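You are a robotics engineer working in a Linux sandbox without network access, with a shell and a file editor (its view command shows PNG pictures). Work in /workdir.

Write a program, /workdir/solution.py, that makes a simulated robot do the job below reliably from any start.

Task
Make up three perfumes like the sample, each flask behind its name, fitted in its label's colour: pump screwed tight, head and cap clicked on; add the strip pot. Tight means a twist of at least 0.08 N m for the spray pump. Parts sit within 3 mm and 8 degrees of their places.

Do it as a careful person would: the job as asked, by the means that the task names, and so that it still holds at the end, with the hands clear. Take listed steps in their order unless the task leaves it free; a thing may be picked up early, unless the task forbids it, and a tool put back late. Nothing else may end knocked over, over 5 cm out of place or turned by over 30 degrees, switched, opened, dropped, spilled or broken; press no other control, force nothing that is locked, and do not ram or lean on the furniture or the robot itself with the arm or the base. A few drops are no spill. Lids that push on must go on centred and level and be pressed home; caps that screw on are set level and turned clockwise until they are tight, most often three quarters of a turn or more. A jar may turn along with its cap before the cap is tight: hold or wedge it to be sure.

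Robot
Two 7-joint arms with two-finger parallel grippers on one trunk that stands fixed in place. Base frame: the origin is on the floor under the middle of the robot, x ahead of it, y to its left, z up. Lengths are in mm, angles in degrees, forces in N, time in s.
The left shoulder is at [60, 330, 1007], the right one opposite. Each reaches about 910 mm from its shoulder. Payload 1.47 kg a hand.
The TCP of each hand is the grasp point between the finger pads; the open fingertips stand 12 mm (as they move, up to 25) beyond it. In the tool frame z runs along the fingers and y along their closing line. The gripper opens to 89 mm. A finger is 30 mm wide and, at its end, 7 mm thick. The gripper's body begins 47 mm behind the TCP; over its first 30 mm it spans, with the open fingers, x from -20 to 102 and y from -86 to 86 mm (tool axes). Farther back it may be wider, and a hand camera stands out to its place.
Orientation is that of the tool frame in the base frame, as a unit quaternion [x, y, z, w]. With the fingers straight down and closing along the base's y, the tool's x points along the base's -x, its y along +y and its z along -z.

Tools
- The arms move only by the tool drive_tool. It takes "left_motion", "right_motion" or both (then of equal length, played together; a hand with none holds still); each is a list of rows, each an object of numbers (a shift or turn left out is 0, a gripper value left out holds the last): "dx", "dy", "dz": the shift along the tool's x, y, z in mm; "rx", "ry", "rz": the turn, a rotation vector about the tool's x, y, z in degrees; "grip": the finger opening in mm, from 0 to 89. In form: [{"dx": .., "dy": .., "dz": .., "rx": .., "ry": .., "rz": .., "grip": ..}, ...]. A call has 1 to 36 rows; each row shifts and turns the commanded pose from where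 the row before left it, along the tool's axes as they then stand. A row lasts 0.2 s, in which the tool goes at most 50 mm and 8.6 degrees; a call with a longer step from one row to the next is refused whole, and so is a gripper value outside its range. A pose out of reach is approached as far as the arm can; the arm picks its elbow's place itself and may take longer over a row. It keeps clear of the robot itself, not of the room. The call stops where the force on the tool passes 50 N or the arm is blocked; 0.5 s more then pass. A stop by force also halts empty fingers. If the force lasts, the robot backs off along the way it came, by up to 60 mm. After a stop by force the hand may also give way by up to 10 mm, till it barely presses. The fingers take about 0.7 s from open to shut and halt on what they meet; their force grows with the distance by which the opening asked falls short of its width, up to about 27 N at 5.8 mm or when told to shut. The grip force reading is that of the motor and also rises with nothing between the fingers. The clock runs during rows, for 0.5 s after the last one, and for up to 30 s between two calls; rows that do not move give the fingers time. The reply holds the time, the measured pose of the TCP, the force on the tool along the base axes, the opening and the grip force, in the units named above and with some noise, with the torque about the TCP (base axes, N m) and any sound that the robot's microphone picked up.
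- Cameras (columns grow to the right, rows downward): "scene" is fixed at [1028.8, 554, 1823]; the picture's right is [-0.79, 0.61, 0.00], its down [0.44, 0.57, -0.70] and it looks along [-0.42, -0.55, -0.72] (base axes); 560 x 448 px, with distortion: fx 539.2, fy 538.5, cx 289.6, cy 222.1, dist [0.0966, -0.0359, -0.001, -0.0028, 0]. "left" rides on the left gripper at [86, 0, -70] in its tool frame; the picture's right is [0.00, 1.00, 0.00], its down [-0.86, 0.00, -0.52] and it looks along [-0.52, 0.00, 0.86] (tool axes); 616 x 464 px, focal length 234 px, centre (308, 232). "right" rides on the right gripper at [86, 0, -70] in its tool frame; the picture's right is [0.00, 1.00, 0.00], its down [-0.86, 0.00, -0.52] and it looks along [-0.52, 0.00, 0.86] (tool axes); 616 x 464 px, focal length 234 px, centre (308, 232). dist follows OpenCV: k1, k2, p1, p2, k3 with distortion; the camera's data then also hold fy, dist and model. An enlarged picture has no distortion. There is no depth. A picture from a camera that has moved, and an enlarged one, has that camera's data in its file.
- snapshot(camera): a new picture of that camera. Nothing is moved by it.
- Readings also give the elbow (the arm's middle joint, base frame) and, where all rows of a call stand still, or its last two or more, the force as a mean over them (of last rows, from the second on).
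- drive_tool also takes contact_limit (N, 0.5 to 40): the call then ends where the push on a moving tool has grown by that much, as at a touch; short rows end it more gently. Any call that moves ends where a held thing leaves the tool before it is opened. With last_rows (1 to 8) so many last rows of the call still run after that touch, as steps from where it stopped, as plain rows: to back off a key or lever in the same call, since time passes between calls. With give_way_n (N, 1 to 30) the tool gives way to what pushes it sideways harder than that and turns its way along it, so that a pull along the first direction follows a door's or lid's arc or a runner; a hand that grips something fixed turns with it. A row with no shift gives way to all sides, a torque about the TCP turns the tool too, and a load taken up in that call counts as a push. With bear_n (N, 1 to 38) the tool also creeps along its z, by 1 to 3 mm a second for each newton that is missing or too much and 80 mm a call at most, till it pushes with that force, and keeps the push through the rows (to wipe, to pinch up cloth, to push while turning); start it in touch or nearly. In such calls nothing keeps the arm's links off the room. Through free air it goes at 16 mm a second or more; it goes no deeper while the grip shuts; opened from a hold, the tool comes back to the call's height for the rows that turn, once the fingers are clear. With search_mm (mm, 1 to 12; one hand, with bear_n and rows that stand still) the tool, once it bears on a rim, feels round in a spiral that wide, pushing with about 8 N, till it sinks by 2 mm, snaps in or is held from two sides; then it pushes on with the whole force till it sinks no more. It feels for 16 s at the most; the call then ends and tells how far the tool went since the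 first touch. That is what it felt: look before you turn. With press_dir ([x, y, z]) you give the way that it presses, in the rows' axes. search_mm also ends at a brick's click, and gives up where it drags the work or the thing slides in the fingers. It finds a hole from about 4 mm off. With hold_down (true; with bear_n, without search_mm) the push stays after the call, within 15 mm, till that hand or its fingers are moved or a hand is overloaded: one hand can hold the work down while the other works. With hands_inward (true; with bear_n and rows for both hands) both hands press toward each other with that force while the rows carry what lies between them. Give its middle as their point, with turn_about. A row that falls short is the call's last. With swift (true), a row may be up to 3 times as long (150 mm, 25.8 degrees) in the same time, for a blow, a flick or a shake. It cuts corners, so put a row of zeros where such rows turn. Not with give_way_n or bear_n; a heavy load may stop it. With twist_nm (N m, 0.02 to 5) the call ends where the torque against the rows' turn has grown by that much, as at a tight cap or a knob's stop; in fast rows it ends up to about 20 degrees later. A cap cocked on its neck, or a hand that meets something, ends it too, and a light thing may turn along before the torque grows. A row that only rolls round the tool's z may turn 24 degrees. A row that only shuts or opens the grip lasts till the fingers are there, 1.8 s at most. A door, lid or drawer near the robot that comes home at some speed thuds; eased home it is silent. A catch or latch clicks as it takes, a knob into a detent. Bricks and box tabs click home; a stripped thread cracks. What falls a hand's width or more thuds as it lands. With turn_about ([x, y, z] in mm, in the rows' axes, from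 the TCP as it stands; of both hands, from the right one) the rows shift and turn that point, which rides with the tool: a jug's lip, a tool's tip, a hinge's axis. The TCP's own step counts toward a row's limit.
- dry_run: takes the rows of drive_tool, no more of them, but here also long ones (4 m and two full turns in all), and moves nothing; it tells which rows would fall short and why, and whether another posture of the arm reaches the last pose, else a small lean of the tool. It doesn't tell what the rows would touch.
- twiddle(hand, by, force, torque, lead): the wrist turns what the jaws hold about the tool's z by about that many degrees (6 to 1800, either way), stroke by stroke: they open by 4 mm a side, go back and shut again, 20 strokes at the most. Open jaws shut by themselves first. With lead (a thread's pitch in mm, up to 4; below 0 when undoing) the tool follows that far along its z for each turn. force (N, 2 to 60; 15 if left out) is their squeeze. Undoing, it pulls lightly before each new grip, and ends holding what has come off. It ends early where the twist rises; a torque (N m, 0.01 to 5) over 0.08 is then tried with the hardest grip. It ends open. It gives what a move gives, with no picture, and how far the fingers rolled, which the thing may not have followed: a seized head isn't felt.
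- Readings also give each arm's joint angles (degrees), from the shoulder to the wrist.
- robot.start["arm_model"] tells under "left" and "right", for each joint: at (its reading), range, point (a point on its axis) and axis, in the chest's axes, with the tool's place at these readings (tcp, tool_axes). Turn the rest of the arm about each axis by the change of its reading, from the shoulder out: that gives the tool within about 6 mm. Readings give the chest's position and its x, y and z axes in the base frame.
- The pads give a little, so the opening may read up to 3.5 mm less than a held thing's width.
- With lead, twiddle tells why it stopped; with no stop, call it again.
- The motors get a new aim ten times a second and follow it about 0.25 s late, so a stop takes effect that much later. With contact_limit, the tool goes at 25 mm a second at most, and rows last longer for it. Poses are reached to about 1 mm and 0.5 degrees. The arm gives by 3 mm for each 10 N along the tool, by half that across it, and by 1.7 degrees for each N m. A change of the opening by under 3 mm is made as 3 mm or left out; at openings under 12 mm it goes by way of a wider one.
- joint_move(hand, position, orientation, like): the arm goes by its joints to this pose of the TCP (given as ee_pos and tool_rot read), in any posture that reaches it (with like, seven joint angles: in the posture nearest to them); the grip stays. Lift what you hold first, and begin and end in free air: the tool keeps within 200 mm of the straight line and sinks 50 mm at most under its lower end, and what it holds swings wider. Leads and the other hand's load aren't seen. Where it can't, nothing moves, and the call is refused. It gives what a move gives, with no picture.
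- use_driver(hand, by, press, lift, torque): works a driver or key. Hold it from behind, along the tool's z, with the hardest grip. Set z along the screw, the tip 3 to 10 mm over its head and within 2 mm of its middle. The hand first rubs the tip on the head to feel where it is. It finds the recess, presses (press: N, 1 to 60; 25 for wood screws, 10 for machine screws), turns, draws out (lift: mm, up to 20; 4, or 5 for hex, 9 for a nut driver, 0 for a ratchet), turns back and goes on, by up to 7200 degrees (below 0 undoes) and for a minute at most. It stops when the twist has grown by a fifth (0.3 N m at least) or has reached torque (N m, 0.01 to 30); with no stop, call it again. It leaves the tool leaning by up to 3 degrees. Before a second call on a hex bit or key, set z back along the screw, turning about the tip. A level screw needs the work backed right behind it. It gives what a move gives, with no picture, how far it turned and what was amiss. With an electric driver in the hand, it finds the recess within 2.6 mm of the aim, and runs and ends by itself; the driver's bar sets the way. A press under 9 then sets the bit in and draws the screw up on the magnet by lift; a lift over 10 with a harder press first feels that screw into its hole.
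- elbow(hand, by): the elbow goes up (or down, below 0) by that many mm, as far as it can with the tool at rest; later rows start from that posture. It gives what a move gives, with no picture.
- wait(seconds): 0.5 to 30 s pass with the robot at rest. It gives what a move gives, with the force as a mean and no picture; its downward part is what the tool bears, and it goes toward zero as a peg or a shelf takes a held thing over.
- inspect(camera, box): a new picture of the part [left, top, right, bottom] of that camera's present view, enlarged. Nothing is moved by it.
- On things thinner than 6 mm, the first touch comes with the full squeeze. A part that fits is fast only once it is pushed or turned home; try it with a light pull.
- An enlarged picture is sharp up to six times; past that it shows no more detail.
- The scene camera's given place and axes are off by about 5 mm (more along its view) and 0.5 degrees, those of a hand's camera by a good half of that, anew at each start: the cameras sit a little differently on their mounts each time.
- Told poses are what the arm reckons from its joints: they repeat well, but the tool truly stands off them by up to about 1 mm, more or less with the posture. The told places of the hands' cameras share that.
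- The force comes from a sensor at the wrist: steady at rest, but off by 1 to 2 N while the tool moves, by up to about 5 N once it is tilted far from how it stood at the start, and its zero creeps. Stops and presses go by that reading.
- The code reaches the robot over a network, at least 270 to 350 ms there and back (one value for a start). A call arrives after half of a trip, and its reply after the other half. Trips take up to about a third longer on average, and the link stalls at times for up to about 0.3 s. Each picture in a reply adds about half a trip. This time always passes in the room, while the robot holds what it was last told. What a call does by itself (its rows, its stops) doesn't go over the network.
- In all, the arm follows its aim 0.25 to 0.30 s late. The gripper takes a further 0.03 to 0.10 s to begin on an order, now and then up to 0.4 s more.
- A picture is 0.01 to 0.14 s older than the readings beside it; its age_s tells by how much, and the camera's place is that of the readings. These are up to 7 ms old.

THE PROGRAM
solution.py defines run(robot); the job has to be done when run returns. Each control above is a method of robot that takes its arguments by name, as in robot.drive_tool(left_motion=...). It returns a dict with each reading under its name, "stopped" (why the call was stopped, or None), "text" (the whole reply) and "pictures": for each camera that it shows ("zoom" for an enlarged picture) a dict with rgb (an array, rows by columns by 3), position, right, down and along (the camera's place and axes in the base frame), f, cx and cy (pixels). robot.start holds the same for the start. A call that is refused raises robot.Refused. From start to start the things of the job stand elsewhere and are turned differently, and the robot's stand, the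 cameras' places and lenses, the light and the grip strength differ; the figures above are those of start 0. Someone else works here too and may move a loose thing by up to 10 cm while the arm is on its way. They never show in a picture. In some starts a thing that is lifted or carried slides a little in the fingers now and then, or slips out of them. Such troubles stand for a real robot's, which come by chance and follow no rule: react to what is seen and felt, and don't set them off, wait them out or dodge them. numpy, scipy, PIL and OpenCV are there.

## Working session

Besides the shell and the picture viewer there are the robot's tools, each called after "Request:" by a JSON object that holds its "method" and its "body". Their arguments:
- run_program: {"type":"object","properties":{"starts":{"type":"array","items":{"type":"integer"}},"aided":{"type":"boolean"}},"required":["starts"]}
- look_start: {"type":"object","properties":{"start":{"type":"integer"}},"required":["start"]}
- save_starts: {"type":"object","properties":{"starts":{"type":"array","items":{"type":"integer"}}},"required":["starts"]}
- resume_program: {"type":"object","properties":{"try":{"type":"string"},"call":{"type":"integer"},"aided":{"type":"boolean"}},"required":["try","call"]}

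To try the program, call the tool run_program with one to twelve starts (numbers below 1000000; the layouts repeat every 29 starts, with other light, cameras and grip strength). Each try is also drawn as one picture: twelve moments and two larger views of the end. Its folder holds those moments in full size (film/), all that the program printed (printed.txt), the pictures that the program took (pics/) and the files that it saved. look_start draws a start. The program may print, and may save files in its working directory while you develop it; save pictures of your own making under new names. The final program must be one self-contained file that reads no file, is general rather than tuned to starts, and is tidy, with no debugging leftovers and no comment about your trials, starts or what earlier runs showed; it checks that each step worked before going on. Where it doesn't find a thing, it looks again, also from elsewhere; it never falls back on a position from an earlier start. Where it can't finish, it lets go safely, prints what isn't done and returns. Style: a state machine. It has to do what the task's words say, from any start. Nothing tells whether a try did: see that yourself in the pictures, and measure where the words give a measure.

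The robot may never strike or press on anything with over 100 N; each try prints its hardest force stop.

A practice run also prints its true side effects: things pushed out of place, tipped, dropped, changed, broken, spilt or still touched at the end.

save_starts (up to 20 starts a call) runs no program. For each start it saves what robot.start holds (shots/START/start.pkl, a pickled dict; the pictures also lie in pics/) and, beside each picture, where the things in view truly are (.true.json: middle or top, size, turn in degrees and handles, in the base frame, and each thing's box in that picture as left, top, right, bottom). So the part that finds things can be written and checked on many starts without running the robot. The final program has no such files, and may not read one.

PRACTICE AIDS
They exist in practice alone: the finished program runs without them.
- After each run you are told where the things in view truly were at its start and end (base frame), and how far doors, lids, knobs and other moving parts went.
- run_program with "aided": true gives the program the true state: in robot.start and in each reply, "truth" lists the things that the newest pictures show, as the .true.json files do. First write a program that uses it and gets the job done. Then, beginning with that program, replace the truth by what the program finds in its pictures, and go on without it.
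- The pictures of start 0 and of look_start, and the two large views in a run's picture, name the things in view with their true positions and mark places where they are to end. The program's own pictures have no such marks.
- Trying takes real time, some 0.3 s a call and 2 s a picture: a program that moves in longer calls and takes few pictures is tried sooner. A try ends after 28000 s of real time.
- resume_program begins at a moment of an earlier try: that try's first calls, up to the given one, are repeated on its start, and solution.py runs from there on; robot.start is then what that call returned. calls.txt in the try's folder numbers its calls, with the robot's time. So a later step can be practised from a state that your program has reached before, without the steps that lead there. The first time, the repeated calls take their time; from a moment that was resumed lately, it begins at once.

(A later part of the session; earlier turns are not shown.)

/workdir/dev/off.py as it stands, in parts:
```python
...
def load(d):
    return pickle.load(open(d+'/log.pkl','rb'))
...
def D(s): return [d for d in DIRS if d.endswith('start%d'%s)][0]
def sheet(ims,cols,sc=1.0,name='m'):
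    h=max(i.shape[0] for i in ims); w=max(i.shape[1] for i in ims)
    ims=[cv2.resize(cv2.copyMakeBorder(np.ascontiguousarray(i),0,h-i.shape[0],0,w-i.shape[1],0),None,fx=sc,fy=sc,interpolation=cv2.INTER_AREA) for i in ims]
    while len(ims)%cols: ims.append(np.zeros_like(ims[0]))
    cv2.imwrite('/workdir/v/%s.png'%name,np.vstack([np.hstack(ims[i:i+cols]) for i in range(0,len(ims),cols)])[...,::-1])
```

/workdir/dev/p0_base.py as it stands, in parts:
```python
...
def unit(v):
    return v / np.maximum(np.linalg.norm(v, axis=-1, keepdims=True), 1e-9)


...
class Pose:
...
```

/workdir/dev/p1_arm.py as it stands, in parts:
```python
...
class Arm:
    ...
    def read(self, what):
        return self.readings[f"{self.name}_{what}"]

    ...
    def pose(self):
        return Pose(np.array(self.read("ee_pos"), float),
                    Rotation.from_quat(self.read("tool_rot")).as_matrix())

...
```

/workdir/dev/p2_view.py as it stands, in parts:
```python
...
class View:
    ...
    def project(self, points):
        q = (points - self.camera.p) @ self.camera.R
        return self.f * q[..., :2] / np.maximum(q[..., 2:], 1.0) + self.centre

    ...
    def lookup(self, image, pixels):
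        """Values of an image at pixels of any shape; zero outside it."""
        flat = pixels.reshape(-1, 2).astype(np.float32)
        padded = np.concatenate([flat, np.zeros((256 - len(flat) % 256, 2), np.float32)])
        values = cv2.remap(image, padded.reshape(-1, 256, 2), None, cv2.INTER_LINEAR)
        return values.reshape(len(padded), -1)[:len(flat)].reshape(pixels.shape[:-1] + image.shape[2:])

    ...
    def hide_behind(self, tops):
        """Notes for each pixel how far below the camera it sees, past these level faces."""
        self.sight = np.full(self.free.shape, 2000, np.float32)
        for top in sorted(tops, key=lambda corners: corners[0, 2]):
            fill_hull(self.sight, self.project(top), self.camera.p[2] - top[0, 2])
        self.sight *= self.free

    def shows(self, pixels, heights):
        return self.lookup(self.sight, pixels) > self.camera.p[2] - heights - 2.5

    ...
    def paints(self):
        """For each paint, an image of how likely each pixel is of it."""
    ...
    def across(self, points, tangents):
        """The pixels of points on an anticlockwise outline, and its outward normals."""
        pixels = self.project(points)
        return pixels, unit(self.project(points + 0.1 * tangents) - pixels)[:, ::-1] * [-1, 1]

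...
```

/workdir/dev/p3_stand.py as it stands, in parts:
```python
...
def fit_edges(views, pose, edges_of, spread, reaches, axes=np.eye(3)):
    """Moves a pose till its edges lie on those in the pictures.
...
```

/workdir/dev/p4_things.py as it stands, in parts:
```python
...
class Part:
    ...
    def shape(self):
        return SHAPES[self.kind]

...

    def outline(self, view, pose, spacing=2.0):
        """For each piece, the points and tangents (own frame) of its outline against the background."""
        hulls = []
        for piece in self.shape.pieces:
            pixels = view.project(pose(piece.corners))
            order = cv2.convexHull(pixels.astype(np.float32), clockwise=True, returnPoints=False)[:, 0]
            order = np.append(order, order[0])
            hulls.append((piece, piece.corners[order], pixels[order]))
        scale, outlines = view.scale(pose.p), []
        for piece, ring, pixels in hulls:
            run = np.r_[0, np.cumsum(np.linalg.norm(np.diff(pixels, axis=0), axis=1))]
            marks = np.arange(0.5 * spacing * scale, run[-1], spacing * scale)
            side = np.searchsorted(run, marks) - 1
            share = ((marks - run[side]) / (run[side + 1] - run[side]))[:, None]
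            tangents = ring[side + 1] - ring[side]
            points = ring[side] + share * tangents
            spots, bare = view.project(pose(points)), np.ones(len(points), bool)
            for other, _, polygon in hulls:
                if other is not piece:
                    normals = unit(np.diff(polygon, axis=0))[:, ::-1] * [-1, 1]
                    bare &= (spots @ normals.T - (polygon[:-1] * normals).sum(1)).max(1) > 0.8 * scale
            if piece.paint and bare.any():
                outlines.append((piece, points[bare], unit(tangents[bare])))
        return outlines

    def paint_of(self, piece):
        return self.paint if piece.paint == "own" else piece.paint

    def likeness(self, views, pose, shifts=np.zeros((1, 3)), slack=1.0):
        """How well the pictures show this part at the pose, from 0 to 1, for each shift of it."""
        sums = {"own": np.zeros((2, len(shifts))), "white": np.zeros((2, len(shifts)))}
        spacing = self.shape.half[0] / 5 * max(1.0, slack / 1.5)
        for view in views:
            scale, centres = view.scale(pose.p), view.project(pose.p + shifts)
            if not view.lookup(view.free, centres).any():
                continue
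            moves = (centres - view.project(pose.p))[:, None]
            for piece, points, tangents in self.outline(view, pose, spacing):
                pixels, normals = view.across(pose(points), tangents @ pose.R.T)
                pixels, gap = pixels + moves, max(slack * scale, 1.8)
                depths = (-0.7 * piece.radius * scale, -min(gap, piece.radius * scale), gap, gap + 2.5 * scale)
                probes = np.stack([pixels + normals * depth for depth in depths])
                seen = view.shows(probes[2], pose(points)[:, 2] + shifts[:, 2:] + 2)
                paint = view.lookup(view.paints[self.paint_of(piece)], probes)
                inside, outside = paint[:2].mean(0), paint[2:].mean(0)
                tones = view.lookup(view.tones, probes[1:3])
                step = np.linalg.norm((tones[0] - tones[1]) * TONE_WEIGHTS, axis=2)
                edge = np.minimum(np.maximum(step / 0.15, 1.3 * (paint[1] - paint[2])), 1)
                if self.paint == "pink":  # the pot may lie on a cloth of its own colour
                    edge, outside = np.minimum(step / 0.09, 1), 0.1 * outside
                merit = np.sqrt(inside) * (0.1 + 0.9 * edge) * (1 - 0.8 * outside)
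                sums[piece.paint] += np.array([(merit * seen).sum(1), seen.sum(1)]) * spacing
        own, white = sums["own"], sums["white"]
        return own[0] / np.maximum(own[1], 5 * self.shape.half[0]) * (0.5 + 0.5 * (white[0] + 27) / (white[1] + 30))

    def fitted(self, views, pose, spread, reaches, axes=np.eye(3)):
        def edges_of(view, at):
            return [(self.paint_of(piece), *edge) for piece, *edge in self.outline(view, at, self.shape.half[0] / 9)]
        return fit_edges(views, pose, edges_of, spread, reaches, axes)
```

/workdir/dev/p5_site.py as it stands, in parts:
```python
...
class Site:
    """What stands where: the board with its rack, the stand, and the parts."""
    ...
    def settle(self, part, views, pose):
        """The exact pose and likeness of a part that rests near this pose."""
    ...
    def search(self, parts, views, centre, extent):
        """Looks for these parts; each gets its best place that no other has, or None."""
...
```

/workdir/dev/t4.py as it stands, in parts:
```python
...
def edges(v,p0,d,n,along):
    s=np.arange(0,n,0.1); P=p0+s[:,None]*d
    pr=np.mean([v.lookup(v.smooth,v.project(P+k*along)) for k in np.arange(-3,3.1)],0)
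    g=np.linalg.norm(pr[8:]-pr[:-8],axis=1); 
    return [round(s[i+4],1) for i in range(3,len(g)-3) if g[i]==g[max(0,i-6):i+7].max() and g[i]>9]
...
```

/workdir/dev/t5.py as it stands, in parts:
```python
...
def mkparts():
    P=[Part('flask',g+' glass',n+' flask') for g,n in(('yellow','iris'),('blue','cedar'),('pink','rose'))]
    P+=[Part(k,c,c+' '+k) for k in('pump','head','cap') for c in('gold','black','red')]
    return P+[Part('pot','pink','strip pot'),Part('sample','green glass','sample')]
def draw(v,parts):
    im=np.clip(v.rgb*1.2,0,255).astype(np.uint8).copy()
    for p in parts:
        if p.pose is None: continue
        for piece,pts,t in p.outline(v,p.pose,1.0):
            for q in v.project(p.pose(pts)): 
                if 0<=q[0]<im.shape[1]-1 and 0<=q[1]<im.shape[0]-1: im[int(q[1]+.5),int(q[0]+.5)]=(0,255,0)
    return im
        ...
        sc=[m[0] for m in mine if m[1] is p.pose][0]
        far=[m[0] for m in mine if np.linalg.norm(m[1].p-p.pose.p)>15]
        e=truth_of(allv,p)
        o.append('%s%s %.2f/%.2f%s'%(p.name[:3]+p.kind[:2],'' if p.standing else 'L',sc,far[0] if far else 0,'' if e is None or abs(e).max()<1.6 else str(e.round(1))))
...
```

View /workdir/v/m.png

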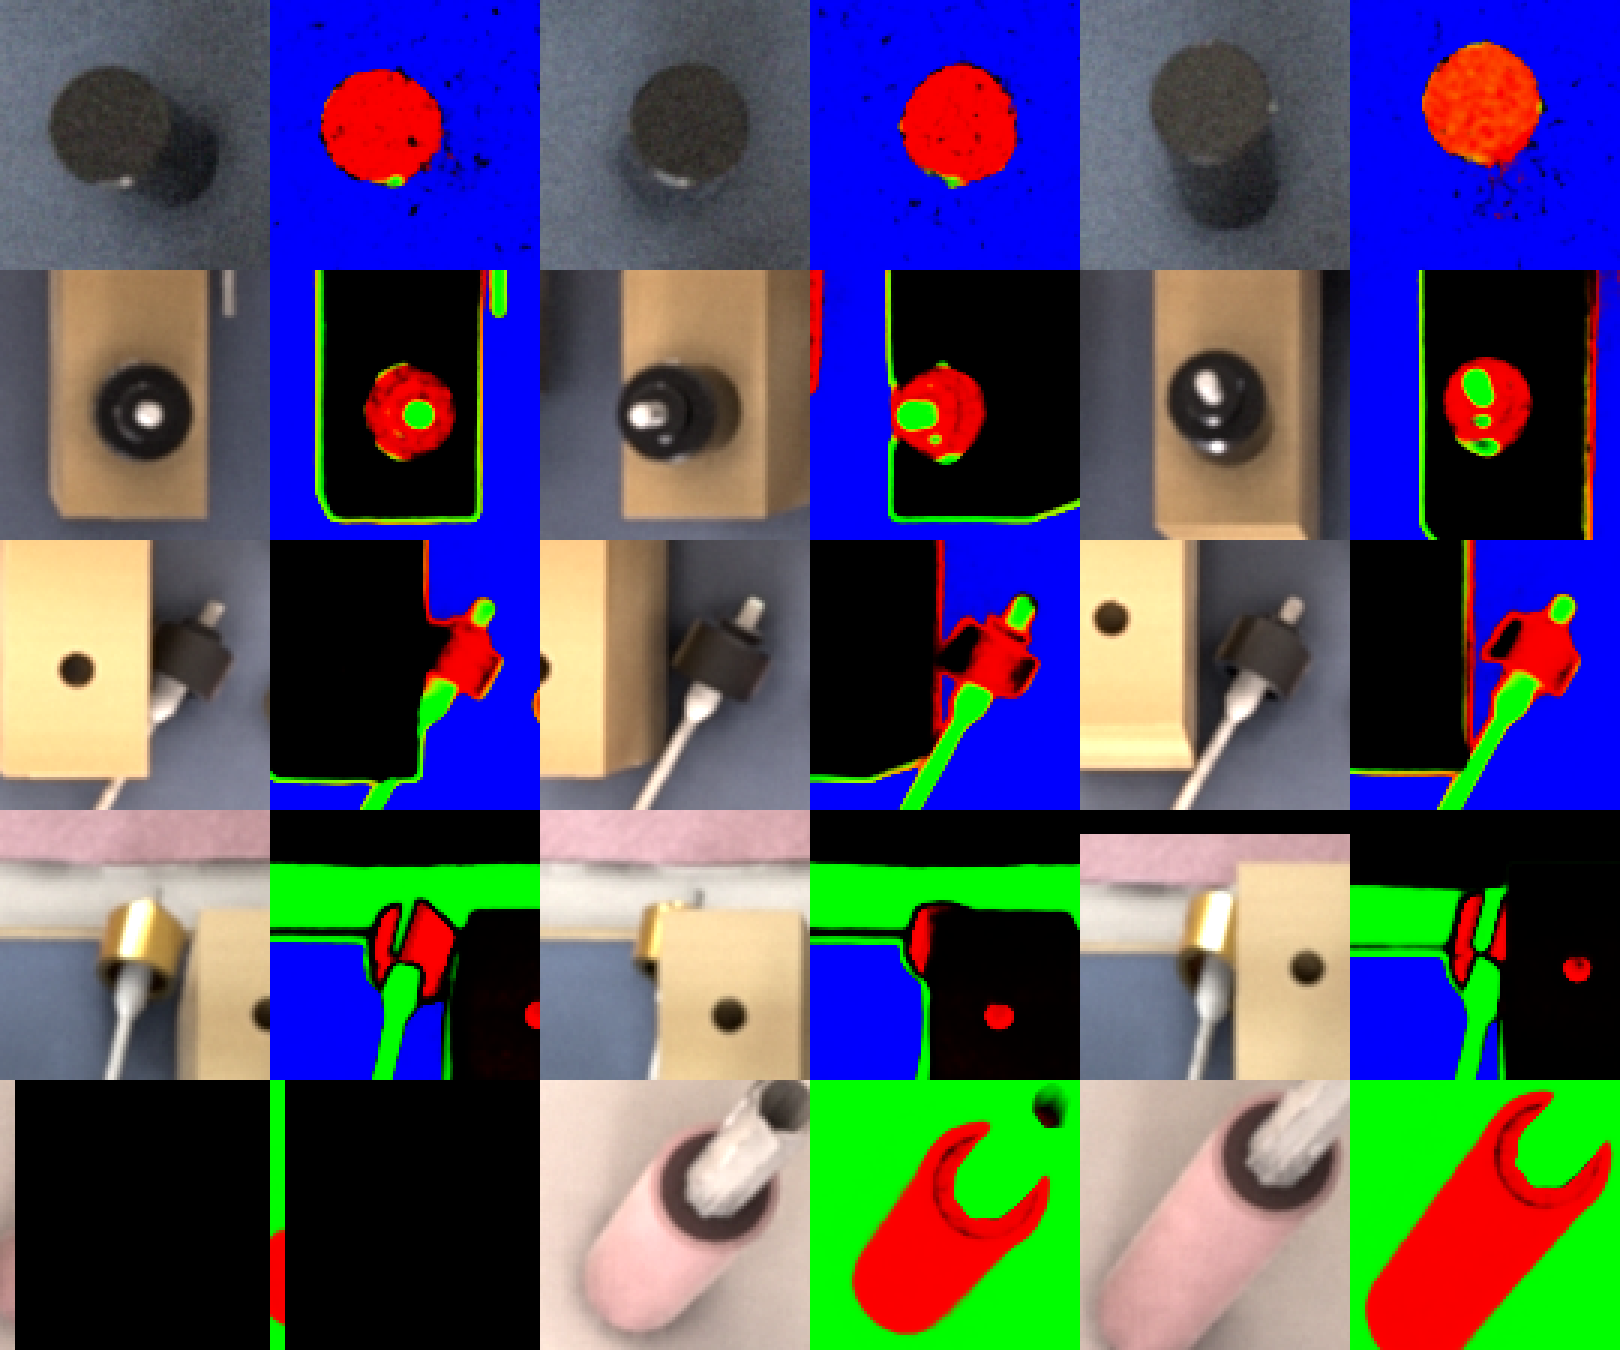

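```bash
cd /workdir/dev; python3 - <<'E'
s=open('p4_things.py').read()
a=s.index("    def outline(self"); 
s=s[:a]+'''    def paint_of(self, piece):
        return self.paint if piece.paint == "own" else piece.paint

    def mirrors(self, pose):
        """Glossy sides that stand upright mirror the ground; then only the top face is distinct."""
        return self.paint in ("black", "gold") and abs(pose.R[2, 2]) > 0.9

    def outline(self, view, pose, spacing, top_only=False):
        """For each piece, the points and tangents (own frame) of its outline against the background."""
        hulls = []
        for piece in self.shape.pieces:
            corners = piece.corners
            if top_only and piece.paint == "own":
                rise = corners[:, 2] * np.sign(pose.R[2, 2])
                corners = corners[rise > rise.max() - 1.5]
            pixels = view.project(pose(corners))
            order = cv2.convexHull(pixels.astype(np.float32), clockwise=True, returnPoints=False)[:, 0]
            order = np.append(order, order[0])
            hulls.append((piece, corners[order], pixels[order]))
        scale, outlines = view.scale(pose.p), []
        for piece, ring, pixels in hulls:
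            run = np.r_[0, np.cumsum(np.linalg.norm(np.diff(pixels, axis=0), axis=1))]
            marks = np.arange(0.5 * spacing * scale, run[-1], spacing * scale)
            side = np.searchsorted(run, marks) - 1
            tangents = ring[side + 1] - ring[side]
            points = ring[side] + tangents * ((marks - run[side]) / (run[side + 1] - run[side]))[:, None]
            spots, bare = view.project(pose(points)), np.ones(len(points), bool)
            for other, _, polygon in hulls:
                behind = top_only and other.corners[:, 2].max() < piece.corners[:, 2].min()
                if other is not piece and not behind:
                    normals = unit(np.diff(polygon, axis=0))[:, ::-1] * [-1, 1]
                    bare &= (spots @ normals.T - (polygon[:-1] * normals).sum(1)).max(1) > 0.8 * scale
            if piece.paint and bare.any():
                outlines.append((piece, points[bare], unit(tangents[bare])))
        return outlines

    def likeness(self, views, pose, shifts=np.zeros((1, 3)), slack=1.0):
        """How well the pictures show this part at the pose, from 0 to 1, for each shift of it."""
        spacing = self.shape.half[0] / 5 * max(1.0, slack / 1.5)
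        views = [view for view in views if view.lookup(view.free, view.project(pose.p + shifts)).any()]
        scores = []
        for top_only in {False, self.mirrors(pose)}:
            sums = {"own": np.zeros((2, len(shifts))), "white": np.zeros((2, len(shifts)))}
            for view in views:
                for piece, points, tangents in self.outline(view, pose, spacing, top_only):
                    merit, seen = self.support(view, piece, pose, points, tangents, shifts, slack)
                    sums[piece.paint] += np.array([(merit * seen).sum(1), seen.sum(1)]) * spacing
            (own, length), (white, white_length) = sums.values()
            scores.append(own / np.maximum(length, 5 * self.shape.half[0])
                          * (0.6 + 0.4 * (white + 30) / (white_length + 30)))
        return np.max(scores, 0)

    def support(self, view, piece, pose, points, tangents, shifts, slack):
        """For each shift and outline point: how like the piece's edge it looks, and if it is in sight."""
        scale = view.scale(pose.p)
        pixels, normals = view.across(pose(points), tangents @ pose.R.T)
        pixels = pixels + (view.project(pose.p + shifts) - view.project(pose.p))[:, None]
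        gap, radius = max(slack * scale, 2.0), piece.radius * scale
        depths = (-0.8 * radius, -0.45 * radius, -min(gap, radius), gap, gap + 2.5 * scale)
        probes = np.stack([pixels + normals * depth for depth in depths])
        paint = view.lookup(view.paints[self.paint_of(piece)], probes)
        inside, outside = 0.65 * paint[:3].max(0) + 0.35 * paint[:3].mean(0), paint[3:].mean(0)
        tones = view.lookup(view.tones, probes[2:4])
        step = np.linalg.norm((tones[0] - tones[1]) * TONE_WEIGHTS, axis=2)
        edge = np.minimum(np.maximum(step / 0.15, 1.3 * (paint[2] - paint[3])), 1)
        if self.paint == "pink":
            # The pot may lie on a cloth of a deeper pink, and its white strips on the white table.
            paler = np.clip((tones[1, ..., 0] - tones[0, ..., 0]) / 0.035, 0, 1)
            edge, outside = np.maximum(edge, paler), outside * (1 - paler) * (piece.paint == "own")
        merit = np.sqrt(inside) * (0.1 + 0.9 * edge) * (1 - 0.8 * outside)
        return merit, view.shows(probes[3], pose(points)[:, 2] + shifts[:, 2:] + 2)

    def fitted(self, views, pose, spread, reaches, axes=np.eye(3)):
        """The pose nearby at which the part's outline lies on the pictures' edges."""
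        def edges_of(view, at):
            outline = self.outline(view, at, self.shape.half[0] / 9, self.mirrors(at))
            return [(self.paint_of(piece), points, tangents) for piece, points, tangents in outline]
        return fit_edges(views, pose, edges_of, spread, reaches, axes)

'''
open('p4_things.py','w').write(s)
s=open('t5.py').read()
s=s.replace("far=[m[0] for m in mine if np.linalg.norm(m[1].p-p.pose.p)>15]","far=[m[0] for m in mine if np.linalg.norm(m[1].p-p.pose.p)>15]\n        if far and far[0]>sc-0.15: o.append('!'+str([(m[1].p-board.p).round() for m in mine if m[0]==far[0]][0]))")
s=s.replace("p.outline(v,p.pose,1.0)","p.outline(v,p.pose,1.0,p.mirrors(p.pose))")
open('t5.py','w').write(s)
E
(python3 t5.py 30 35 49 52 55 37 4 > /tmp/a.txt &  python3 t5.py 39 48 50 41 54 45 > /tmp/b.txt; wait); cat /tmp/a.txt /tmp/b.txt | grep -v board
```

```text
    irifl 0.93/0.00 cedfl 0.83/0.00 rosfl 0.98/0.00 golpu 0.86/0.50 ![223. 448.   3.] blapuL 0.76/0.61 redpu 0.93/0.65 golhe 0.99/0.71 blahe 0.99/0.69 redhe 0.99/0.72 golca 0.92/0.66 blaca 0.98/0.00 redcaL 0.99/0.00 strpo 0.80/0.00 samsa 0.83/0.00
    irifl 0.94/0.00 cedfl 0.89/0.55 rosfl 0.99/0.00 golpu 0.82/0.42 ![186. 431.   3.] blapuL 0.68/0.59 redpuL 0.92/0.64 golhe 0.99/0.67 blahe 0.98/0.69 redhe 0.98/0.74 golca 0.90/0.00 blaca 0.99/0.00 redca 0.99/0.00 strpo 0.78/0.00 samsa 0.83/0.00
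    irifl 0.93/0.00 cedfl 0.75/0.00 rosfl 0.99/0.00 golpu 0.84/0.58 blapu 0.81/0.59 redpuL 0.94/0.00[-1.7  0.4 -0.3] golhe 0.99/0.71 blahe 0.96/0.72 redhe 0.98/0.72 golca 0.91/0.65 blacaL 0.83/0.58 redcaL 0.99/0.00 strpo 0.78/0.41[-1.9 -0.5  0.5] samsa 0.82/0.00
    irifl 0.93/0.00 cedfl 0.85/0.00 rosfl 0.97/0.00 golpuL 0.67/0.52 blapu 0.84/0.56 redpu 0.91/0.00 golhe 0.99/0.82 blahe 0.96/0.67 redhe 0.98/0.68 golca 0.91/0.61 blacaL 0.88/0.54 redca 0.99/0.00 strpoL 0.79/0.46 samsa 0.83/0.00
    irifl 0.92/0.00 cedfl 0.77/0.00 rosfl 0.99/0.00 golpu 0.80/0.49 blapuL 0.82/0.59 redpu 0.95/0.64 golhe 0.99/0.68 blahe 0.96/0.65 redhe 0.98/0.69 golca 0.89/0.00 blaca 0.99/0.00 redcaL 0.99/0.00 strpo 0.81/0.00 samsa 0.83/0.00
    irifl 0.94/0.00 cedfl 0.92/0.00 rosfl 0.97/0.00 golpu 0.89/0.00 blapu 0.87/0.58 redpu 0.91/0.66 golhe 0.99/0.71 blahe 0.97/0.68 redhe 0.99/0.73 golca 0.91/0.63 blaca 0.99/0.52 redcaL 0.99/0.00 strpoL 0.81/0.00 samsa 0.87/0.00
    irifl 0.93/0.00 cedfl 0.84/0.00 rosfl 0.99/0.00 golpu 0.87/0.00 blapu 0.85/0.60 redpuL 0.96/0.64 golhe 0.98/0.00 blahe 0.97/0.63 redhe 0.99/0.73 golca 0.91/0.00 blacaL 0.90/0.00 redca 0.99/0.00 strpo 0.86/0.00 samsa 0.86/0.00
    irifl 0.93/0.00 cedfl 0.78/0.45 rosfl 0.99/0.00 golpu 0.85/0.00 blapu 0.87/0.67 redpu 0.93/0.64 golhe 0.99/0.69 blahe 0.98/0.65 redhe 0.98/0.75 golcaL 0.93/0.00 blaca 0.99/0.00 redca 0.99/0.00 strpoL 0.83/0.50 samsa 0.84/0.00
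    irifl 0.95/0.00 cedfl 0.87/0.00 rosfl 0.99/0.00 golpu 0.78/0.47 blapu 0.85/0.61 redpu 0.89/0.63 golhe 0.99/0.69 blahe 0.96/0.62 redhe 0.98/0.73 golca 0.91/0.65 blaca 0.97/0.00 redcaL 1.00/0.00 strpoL 0.90/0.52 samsa 0.85/0.00
    irifl 0.93/0.00 cedfl 0.79/0.00 rosfl 0.98/0.00 golpu 0.77/0.48 blapu 0.89/0.53 redpu 0.91/0.00 golhe 0.99/0.68 blahe 0.97/0.70 redhe 0.98/0.73 golca 0.92/0.66 blacaL 0.85/0.57 redcaL 0.99/0.00 strpoL 0.80/0.00 samsa 0.86/0.00
    irifl 0.94/0.00 cedfl 0.87/0.47 rosfl 0.99/0.00 golpu 0.86/0.00 blapu 0.87/0.61 redpu 0.90/0.63 golhe 0.99/0.67 blahe 0.98/0.70 redhe 0.99/0.71 golcaL 0.95/0.66 blaca 0.99/0.00 redcaL 0.99/0.00 strpo 0.93/0.62 samsa 0.87/0.00
    irifl 0.93/0.00[ 2.  -0.7  0.4] cedfl 0.89/0.00 rosfl 0.99/0.00 golpu 0.80/0.50 blapu 0.86/0.63 redpu 0.90/0.63 golhe 0.99/0.65 blahe 0.98/0.67 redhe 0.99/0.75 golca 0.90/0.63 blaca 0.99/0.00 redca 0.99/0.00 strpo 0.83/0.00 samsa 0.81/0.00
    irifl 0.95/0.00 cedfl 0.87/0.50 rosfl 0.99/0.00 golpu 0.81/0.00 blapu 0.87/0.61 redpu 0.92/0.60 golhe 0.99/0.66 blahe 0.97/0.66 redhe 0.98/0.65 golca 0.90/0.00 blacaL 0.93/0.57 redcaL 1.00/0.00 strpo 0.82/0.60 samsa 0.83/0.00
```

```bash
cd /workdir
cd dev; cat > t7.py <<'E'
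from t5 import *
ims=[]
for s in (30,49,52,39,41,45,50):
    allv=views(D(s),lambda e:e['hand']=='left'); vs=[v for v in allv if v.tag=='survey']
    for v in allv: v.hide_behind([])
    stand=vs[0].stand; site=Site(stand,Pose(stand.p+[22.6,0,-22],stand.R)); site.parts=[p for p in mkparts() if p.kind=='cap']
    for v in allv: v.hide_behind(site.tops)
    site.search(site.parts,vs,site.board.p+[0,260,0],(120,70))
    for p in site.parts:
        if p.standing: continue
        cl=[v for v in allv if v.tag.startswith('close flask cap') and np.linalg.norm(np.array(v.tag.split()[-3:],float)-p.pose.p)<6]
        sc,pose=site.settle(p,cl,p.pose); print(s,p.name,round(sc,2),pose.p-p.pose.p)
        for e in(-1,1):
            f=lambda v:(unit(v.camera.p-pose(Z*18*e))@pose.R[:,2])*e
            v=max([v for v in allv if v.tag[0]=='c' and v.lookup(v.free,v.project(pose.p))>0.9],key=f)
            a,b=np.meshgrid(np.arange(-17,17,.25),np.arange(-17,17,.25))
            im=v.lookup(v.smooth,v.project(pose(np.stack([b,a,0*a+18*e],-1))))
            im=np.clip(255*(im/160)**.6,0,255).astype(np.uint8)
            ims.append(cv2.putText(im,'%d %.2f'%(s,f(v)),(2,12),0,.45,(0,255,0)))
sheet(ims,12)
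E
python3 t7.py
```

```text
30 red cap 0.99 [ 0.55 -0.31  0.03]
49 black cap 0.87 [ 0.   -0.35 -0.01]
49 red cap 1.0 [0.72 0.62 0.24]
52 black cap 0.87 [-0.93  0.42  0.03]
39 gold cap 0.96 [-0.32 -0.34  0.04]
41 gold cap 0.97 [ 0.27 -0.42 -0.02]
41 red cap 1.0 [ 0.06 -0.64  0.07]
45 black cap 0.94 [-0.22 -0.72 -0.1 ]
45 red cap 1.0 [-0.08  0.53  0.06]
50 black cap 0.89 [ 0.43 -0.5   0.05]
50 red cap 1.0 [ 0.09 -0.41  0.02]
```

View /workdir/v/m.png

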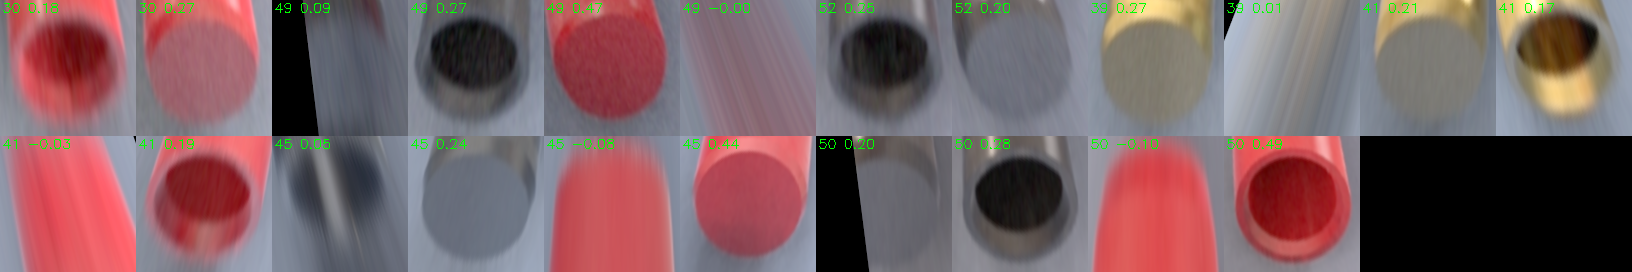

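```bash
cd /workdir; python3 - <<'E'
import pickle,numpy as np
s=pickle.load(open('shots/0/start.pkl','rb'))
m=s['arm_model']['right']
for k,v in m.items(): print(k,np.round(np.array(v,float),2).tolist())
print([k for k in s])
E
cat dev/e8.py | head -60; cat runs/013_start6/printed.txt | head -40
```

```text
at [-54.92, -14.76, 7.56, 109.35, 1.94, 85.34, 132.23]
range [[-175.0, 175.0], [-116.0, 118.0], [-175.0, 175.0], [-3.0, 181.0], [-175.0, 175.0], [-95.0, 178.0], [-175.0, 175.0]]
point [[60.0, -330.0, 0.0], [60.0, -330.0, 0.0], [17.1, -268.9, 283.3], [51.7, -306.1, 296.6], [287.3, -561.8, 345.6], [287.3, -561.8, 345.6], [338.3, -618.0, 248.6]]
axis [[0.0, 0.0, 1.0], [0.82, 0.57, 0.0], [-0.15, 0.21, 0.97], [0.74, 0.67, -0.03], [0.67, -0.74, -0.08], [0.74, 0.67, 0.0], [-0.0, 0.0, -1.0]]
slides [0.0, 0.0, 0.0, 0.0, 0.0, 0.0, 0.0]
tcp [338.3, -617.9, 98.8]
tool_axes [[-1.0, -0.0, 0.0], [-0.0, 1.0, 0.0], [-0.0, 0.0, -1.0]]
['stopped', 'text', 'time_s', 'left_ee_pos', 'left_tool_rot', 'left_contact_force', 'left_moment', 'left_opening', 'left_grip_force', 'left_joint angles', 'left_elbow', 'right_ee_pos', 'right_tool_rot', 'right_contact_force', 'right_moment', 'right_opening', 'right_grip_force', 'right_joint angles', 'right_elbow', 'chest position', 'chest axes', 'pictures', 'arm_model']
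def run(robot):
    b = Bot(robot)
    P=np.array([604.5,42.5])
    h='right'
    for off in (3.5,2.7,2.0,1.4,0.8):
        for k in range(4):
            b.move(h,[P[0]-off,P[1],883],tool(0,0))
            if np.linalg.norm(b.pose(h)[0][:2]-P+[off,0])<0.45: break
        b.show(h,'over%.1f %d'%(off,k)); tell(b,h,'head','pump')
        b.drive(h,[dict(dz=1.0)]*20,contact_limit=4); b.show(h,'touch');tell(b,h,'head','pump')
        b.drive(h,[dict(dz=1.0)]*25,contact_limit=14); b.show(h,'press'); tell(b,h,'head','pump')
        if 'snap' in b.last['text']: break
        b.drive(h,[dict(dz=-4.0)])
    b.grip(h,30); p,R=b.pose(h); b.move(h,p+[0,0,40]);  tell(b,h,'head','pump')
over3.5 3 r [601.6  42.2 882.9] F [-0.4, 0.2, 0.0] M [-0.04, -0.05, 0.0] w 13.7 28.0 t 174.8
   truth [('spray pump', [605.0, 42.0, 819.0], -83.0, 0, [785.0, 852.0]), ('spray head', [602.0, 42.0, 862.0], -152.0, 0, [856.0, 868.0])]
touch r [601.7  42.8 878. ] F [0.1, 0.1, -0.4] M [0.01, -0.02, 0.01] w 13.7 28.0 t 177.9 stopped in row 9 (right hand): the force on the tool changed
   truth [('spray pump', [603.0, 42.0, 819.0], -85.0, 1, [786.0, 853.0]), ('spray head', [602.0, 42.0, 857.0], -153.0, 3, [851.0, 864.0])]
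press r [603.   43.1 873.4] F [0.1, -0.7, 0.8] M [-0.04, 0.03, 0.01] w 13.7 27.7 t 183.0 heard: snap stopped in row 19 (right hand): the force on the tool change
   truth [('spray pump', [604.0, 43.0, 819.0], -85.0, 1, [785.0, 853.0]), ('spray head', [604.0, 43.0, 852.0], -154.0, 4, [846.0, 859.0])]
   truth [('spray pump', [604.0, 42.0, 819.0], -85.0, 0, [785.0, 852.0]), ('spray head', [604.0, 42.0, 852.0], -154.0, 3, [846.0, 859.0])]
```

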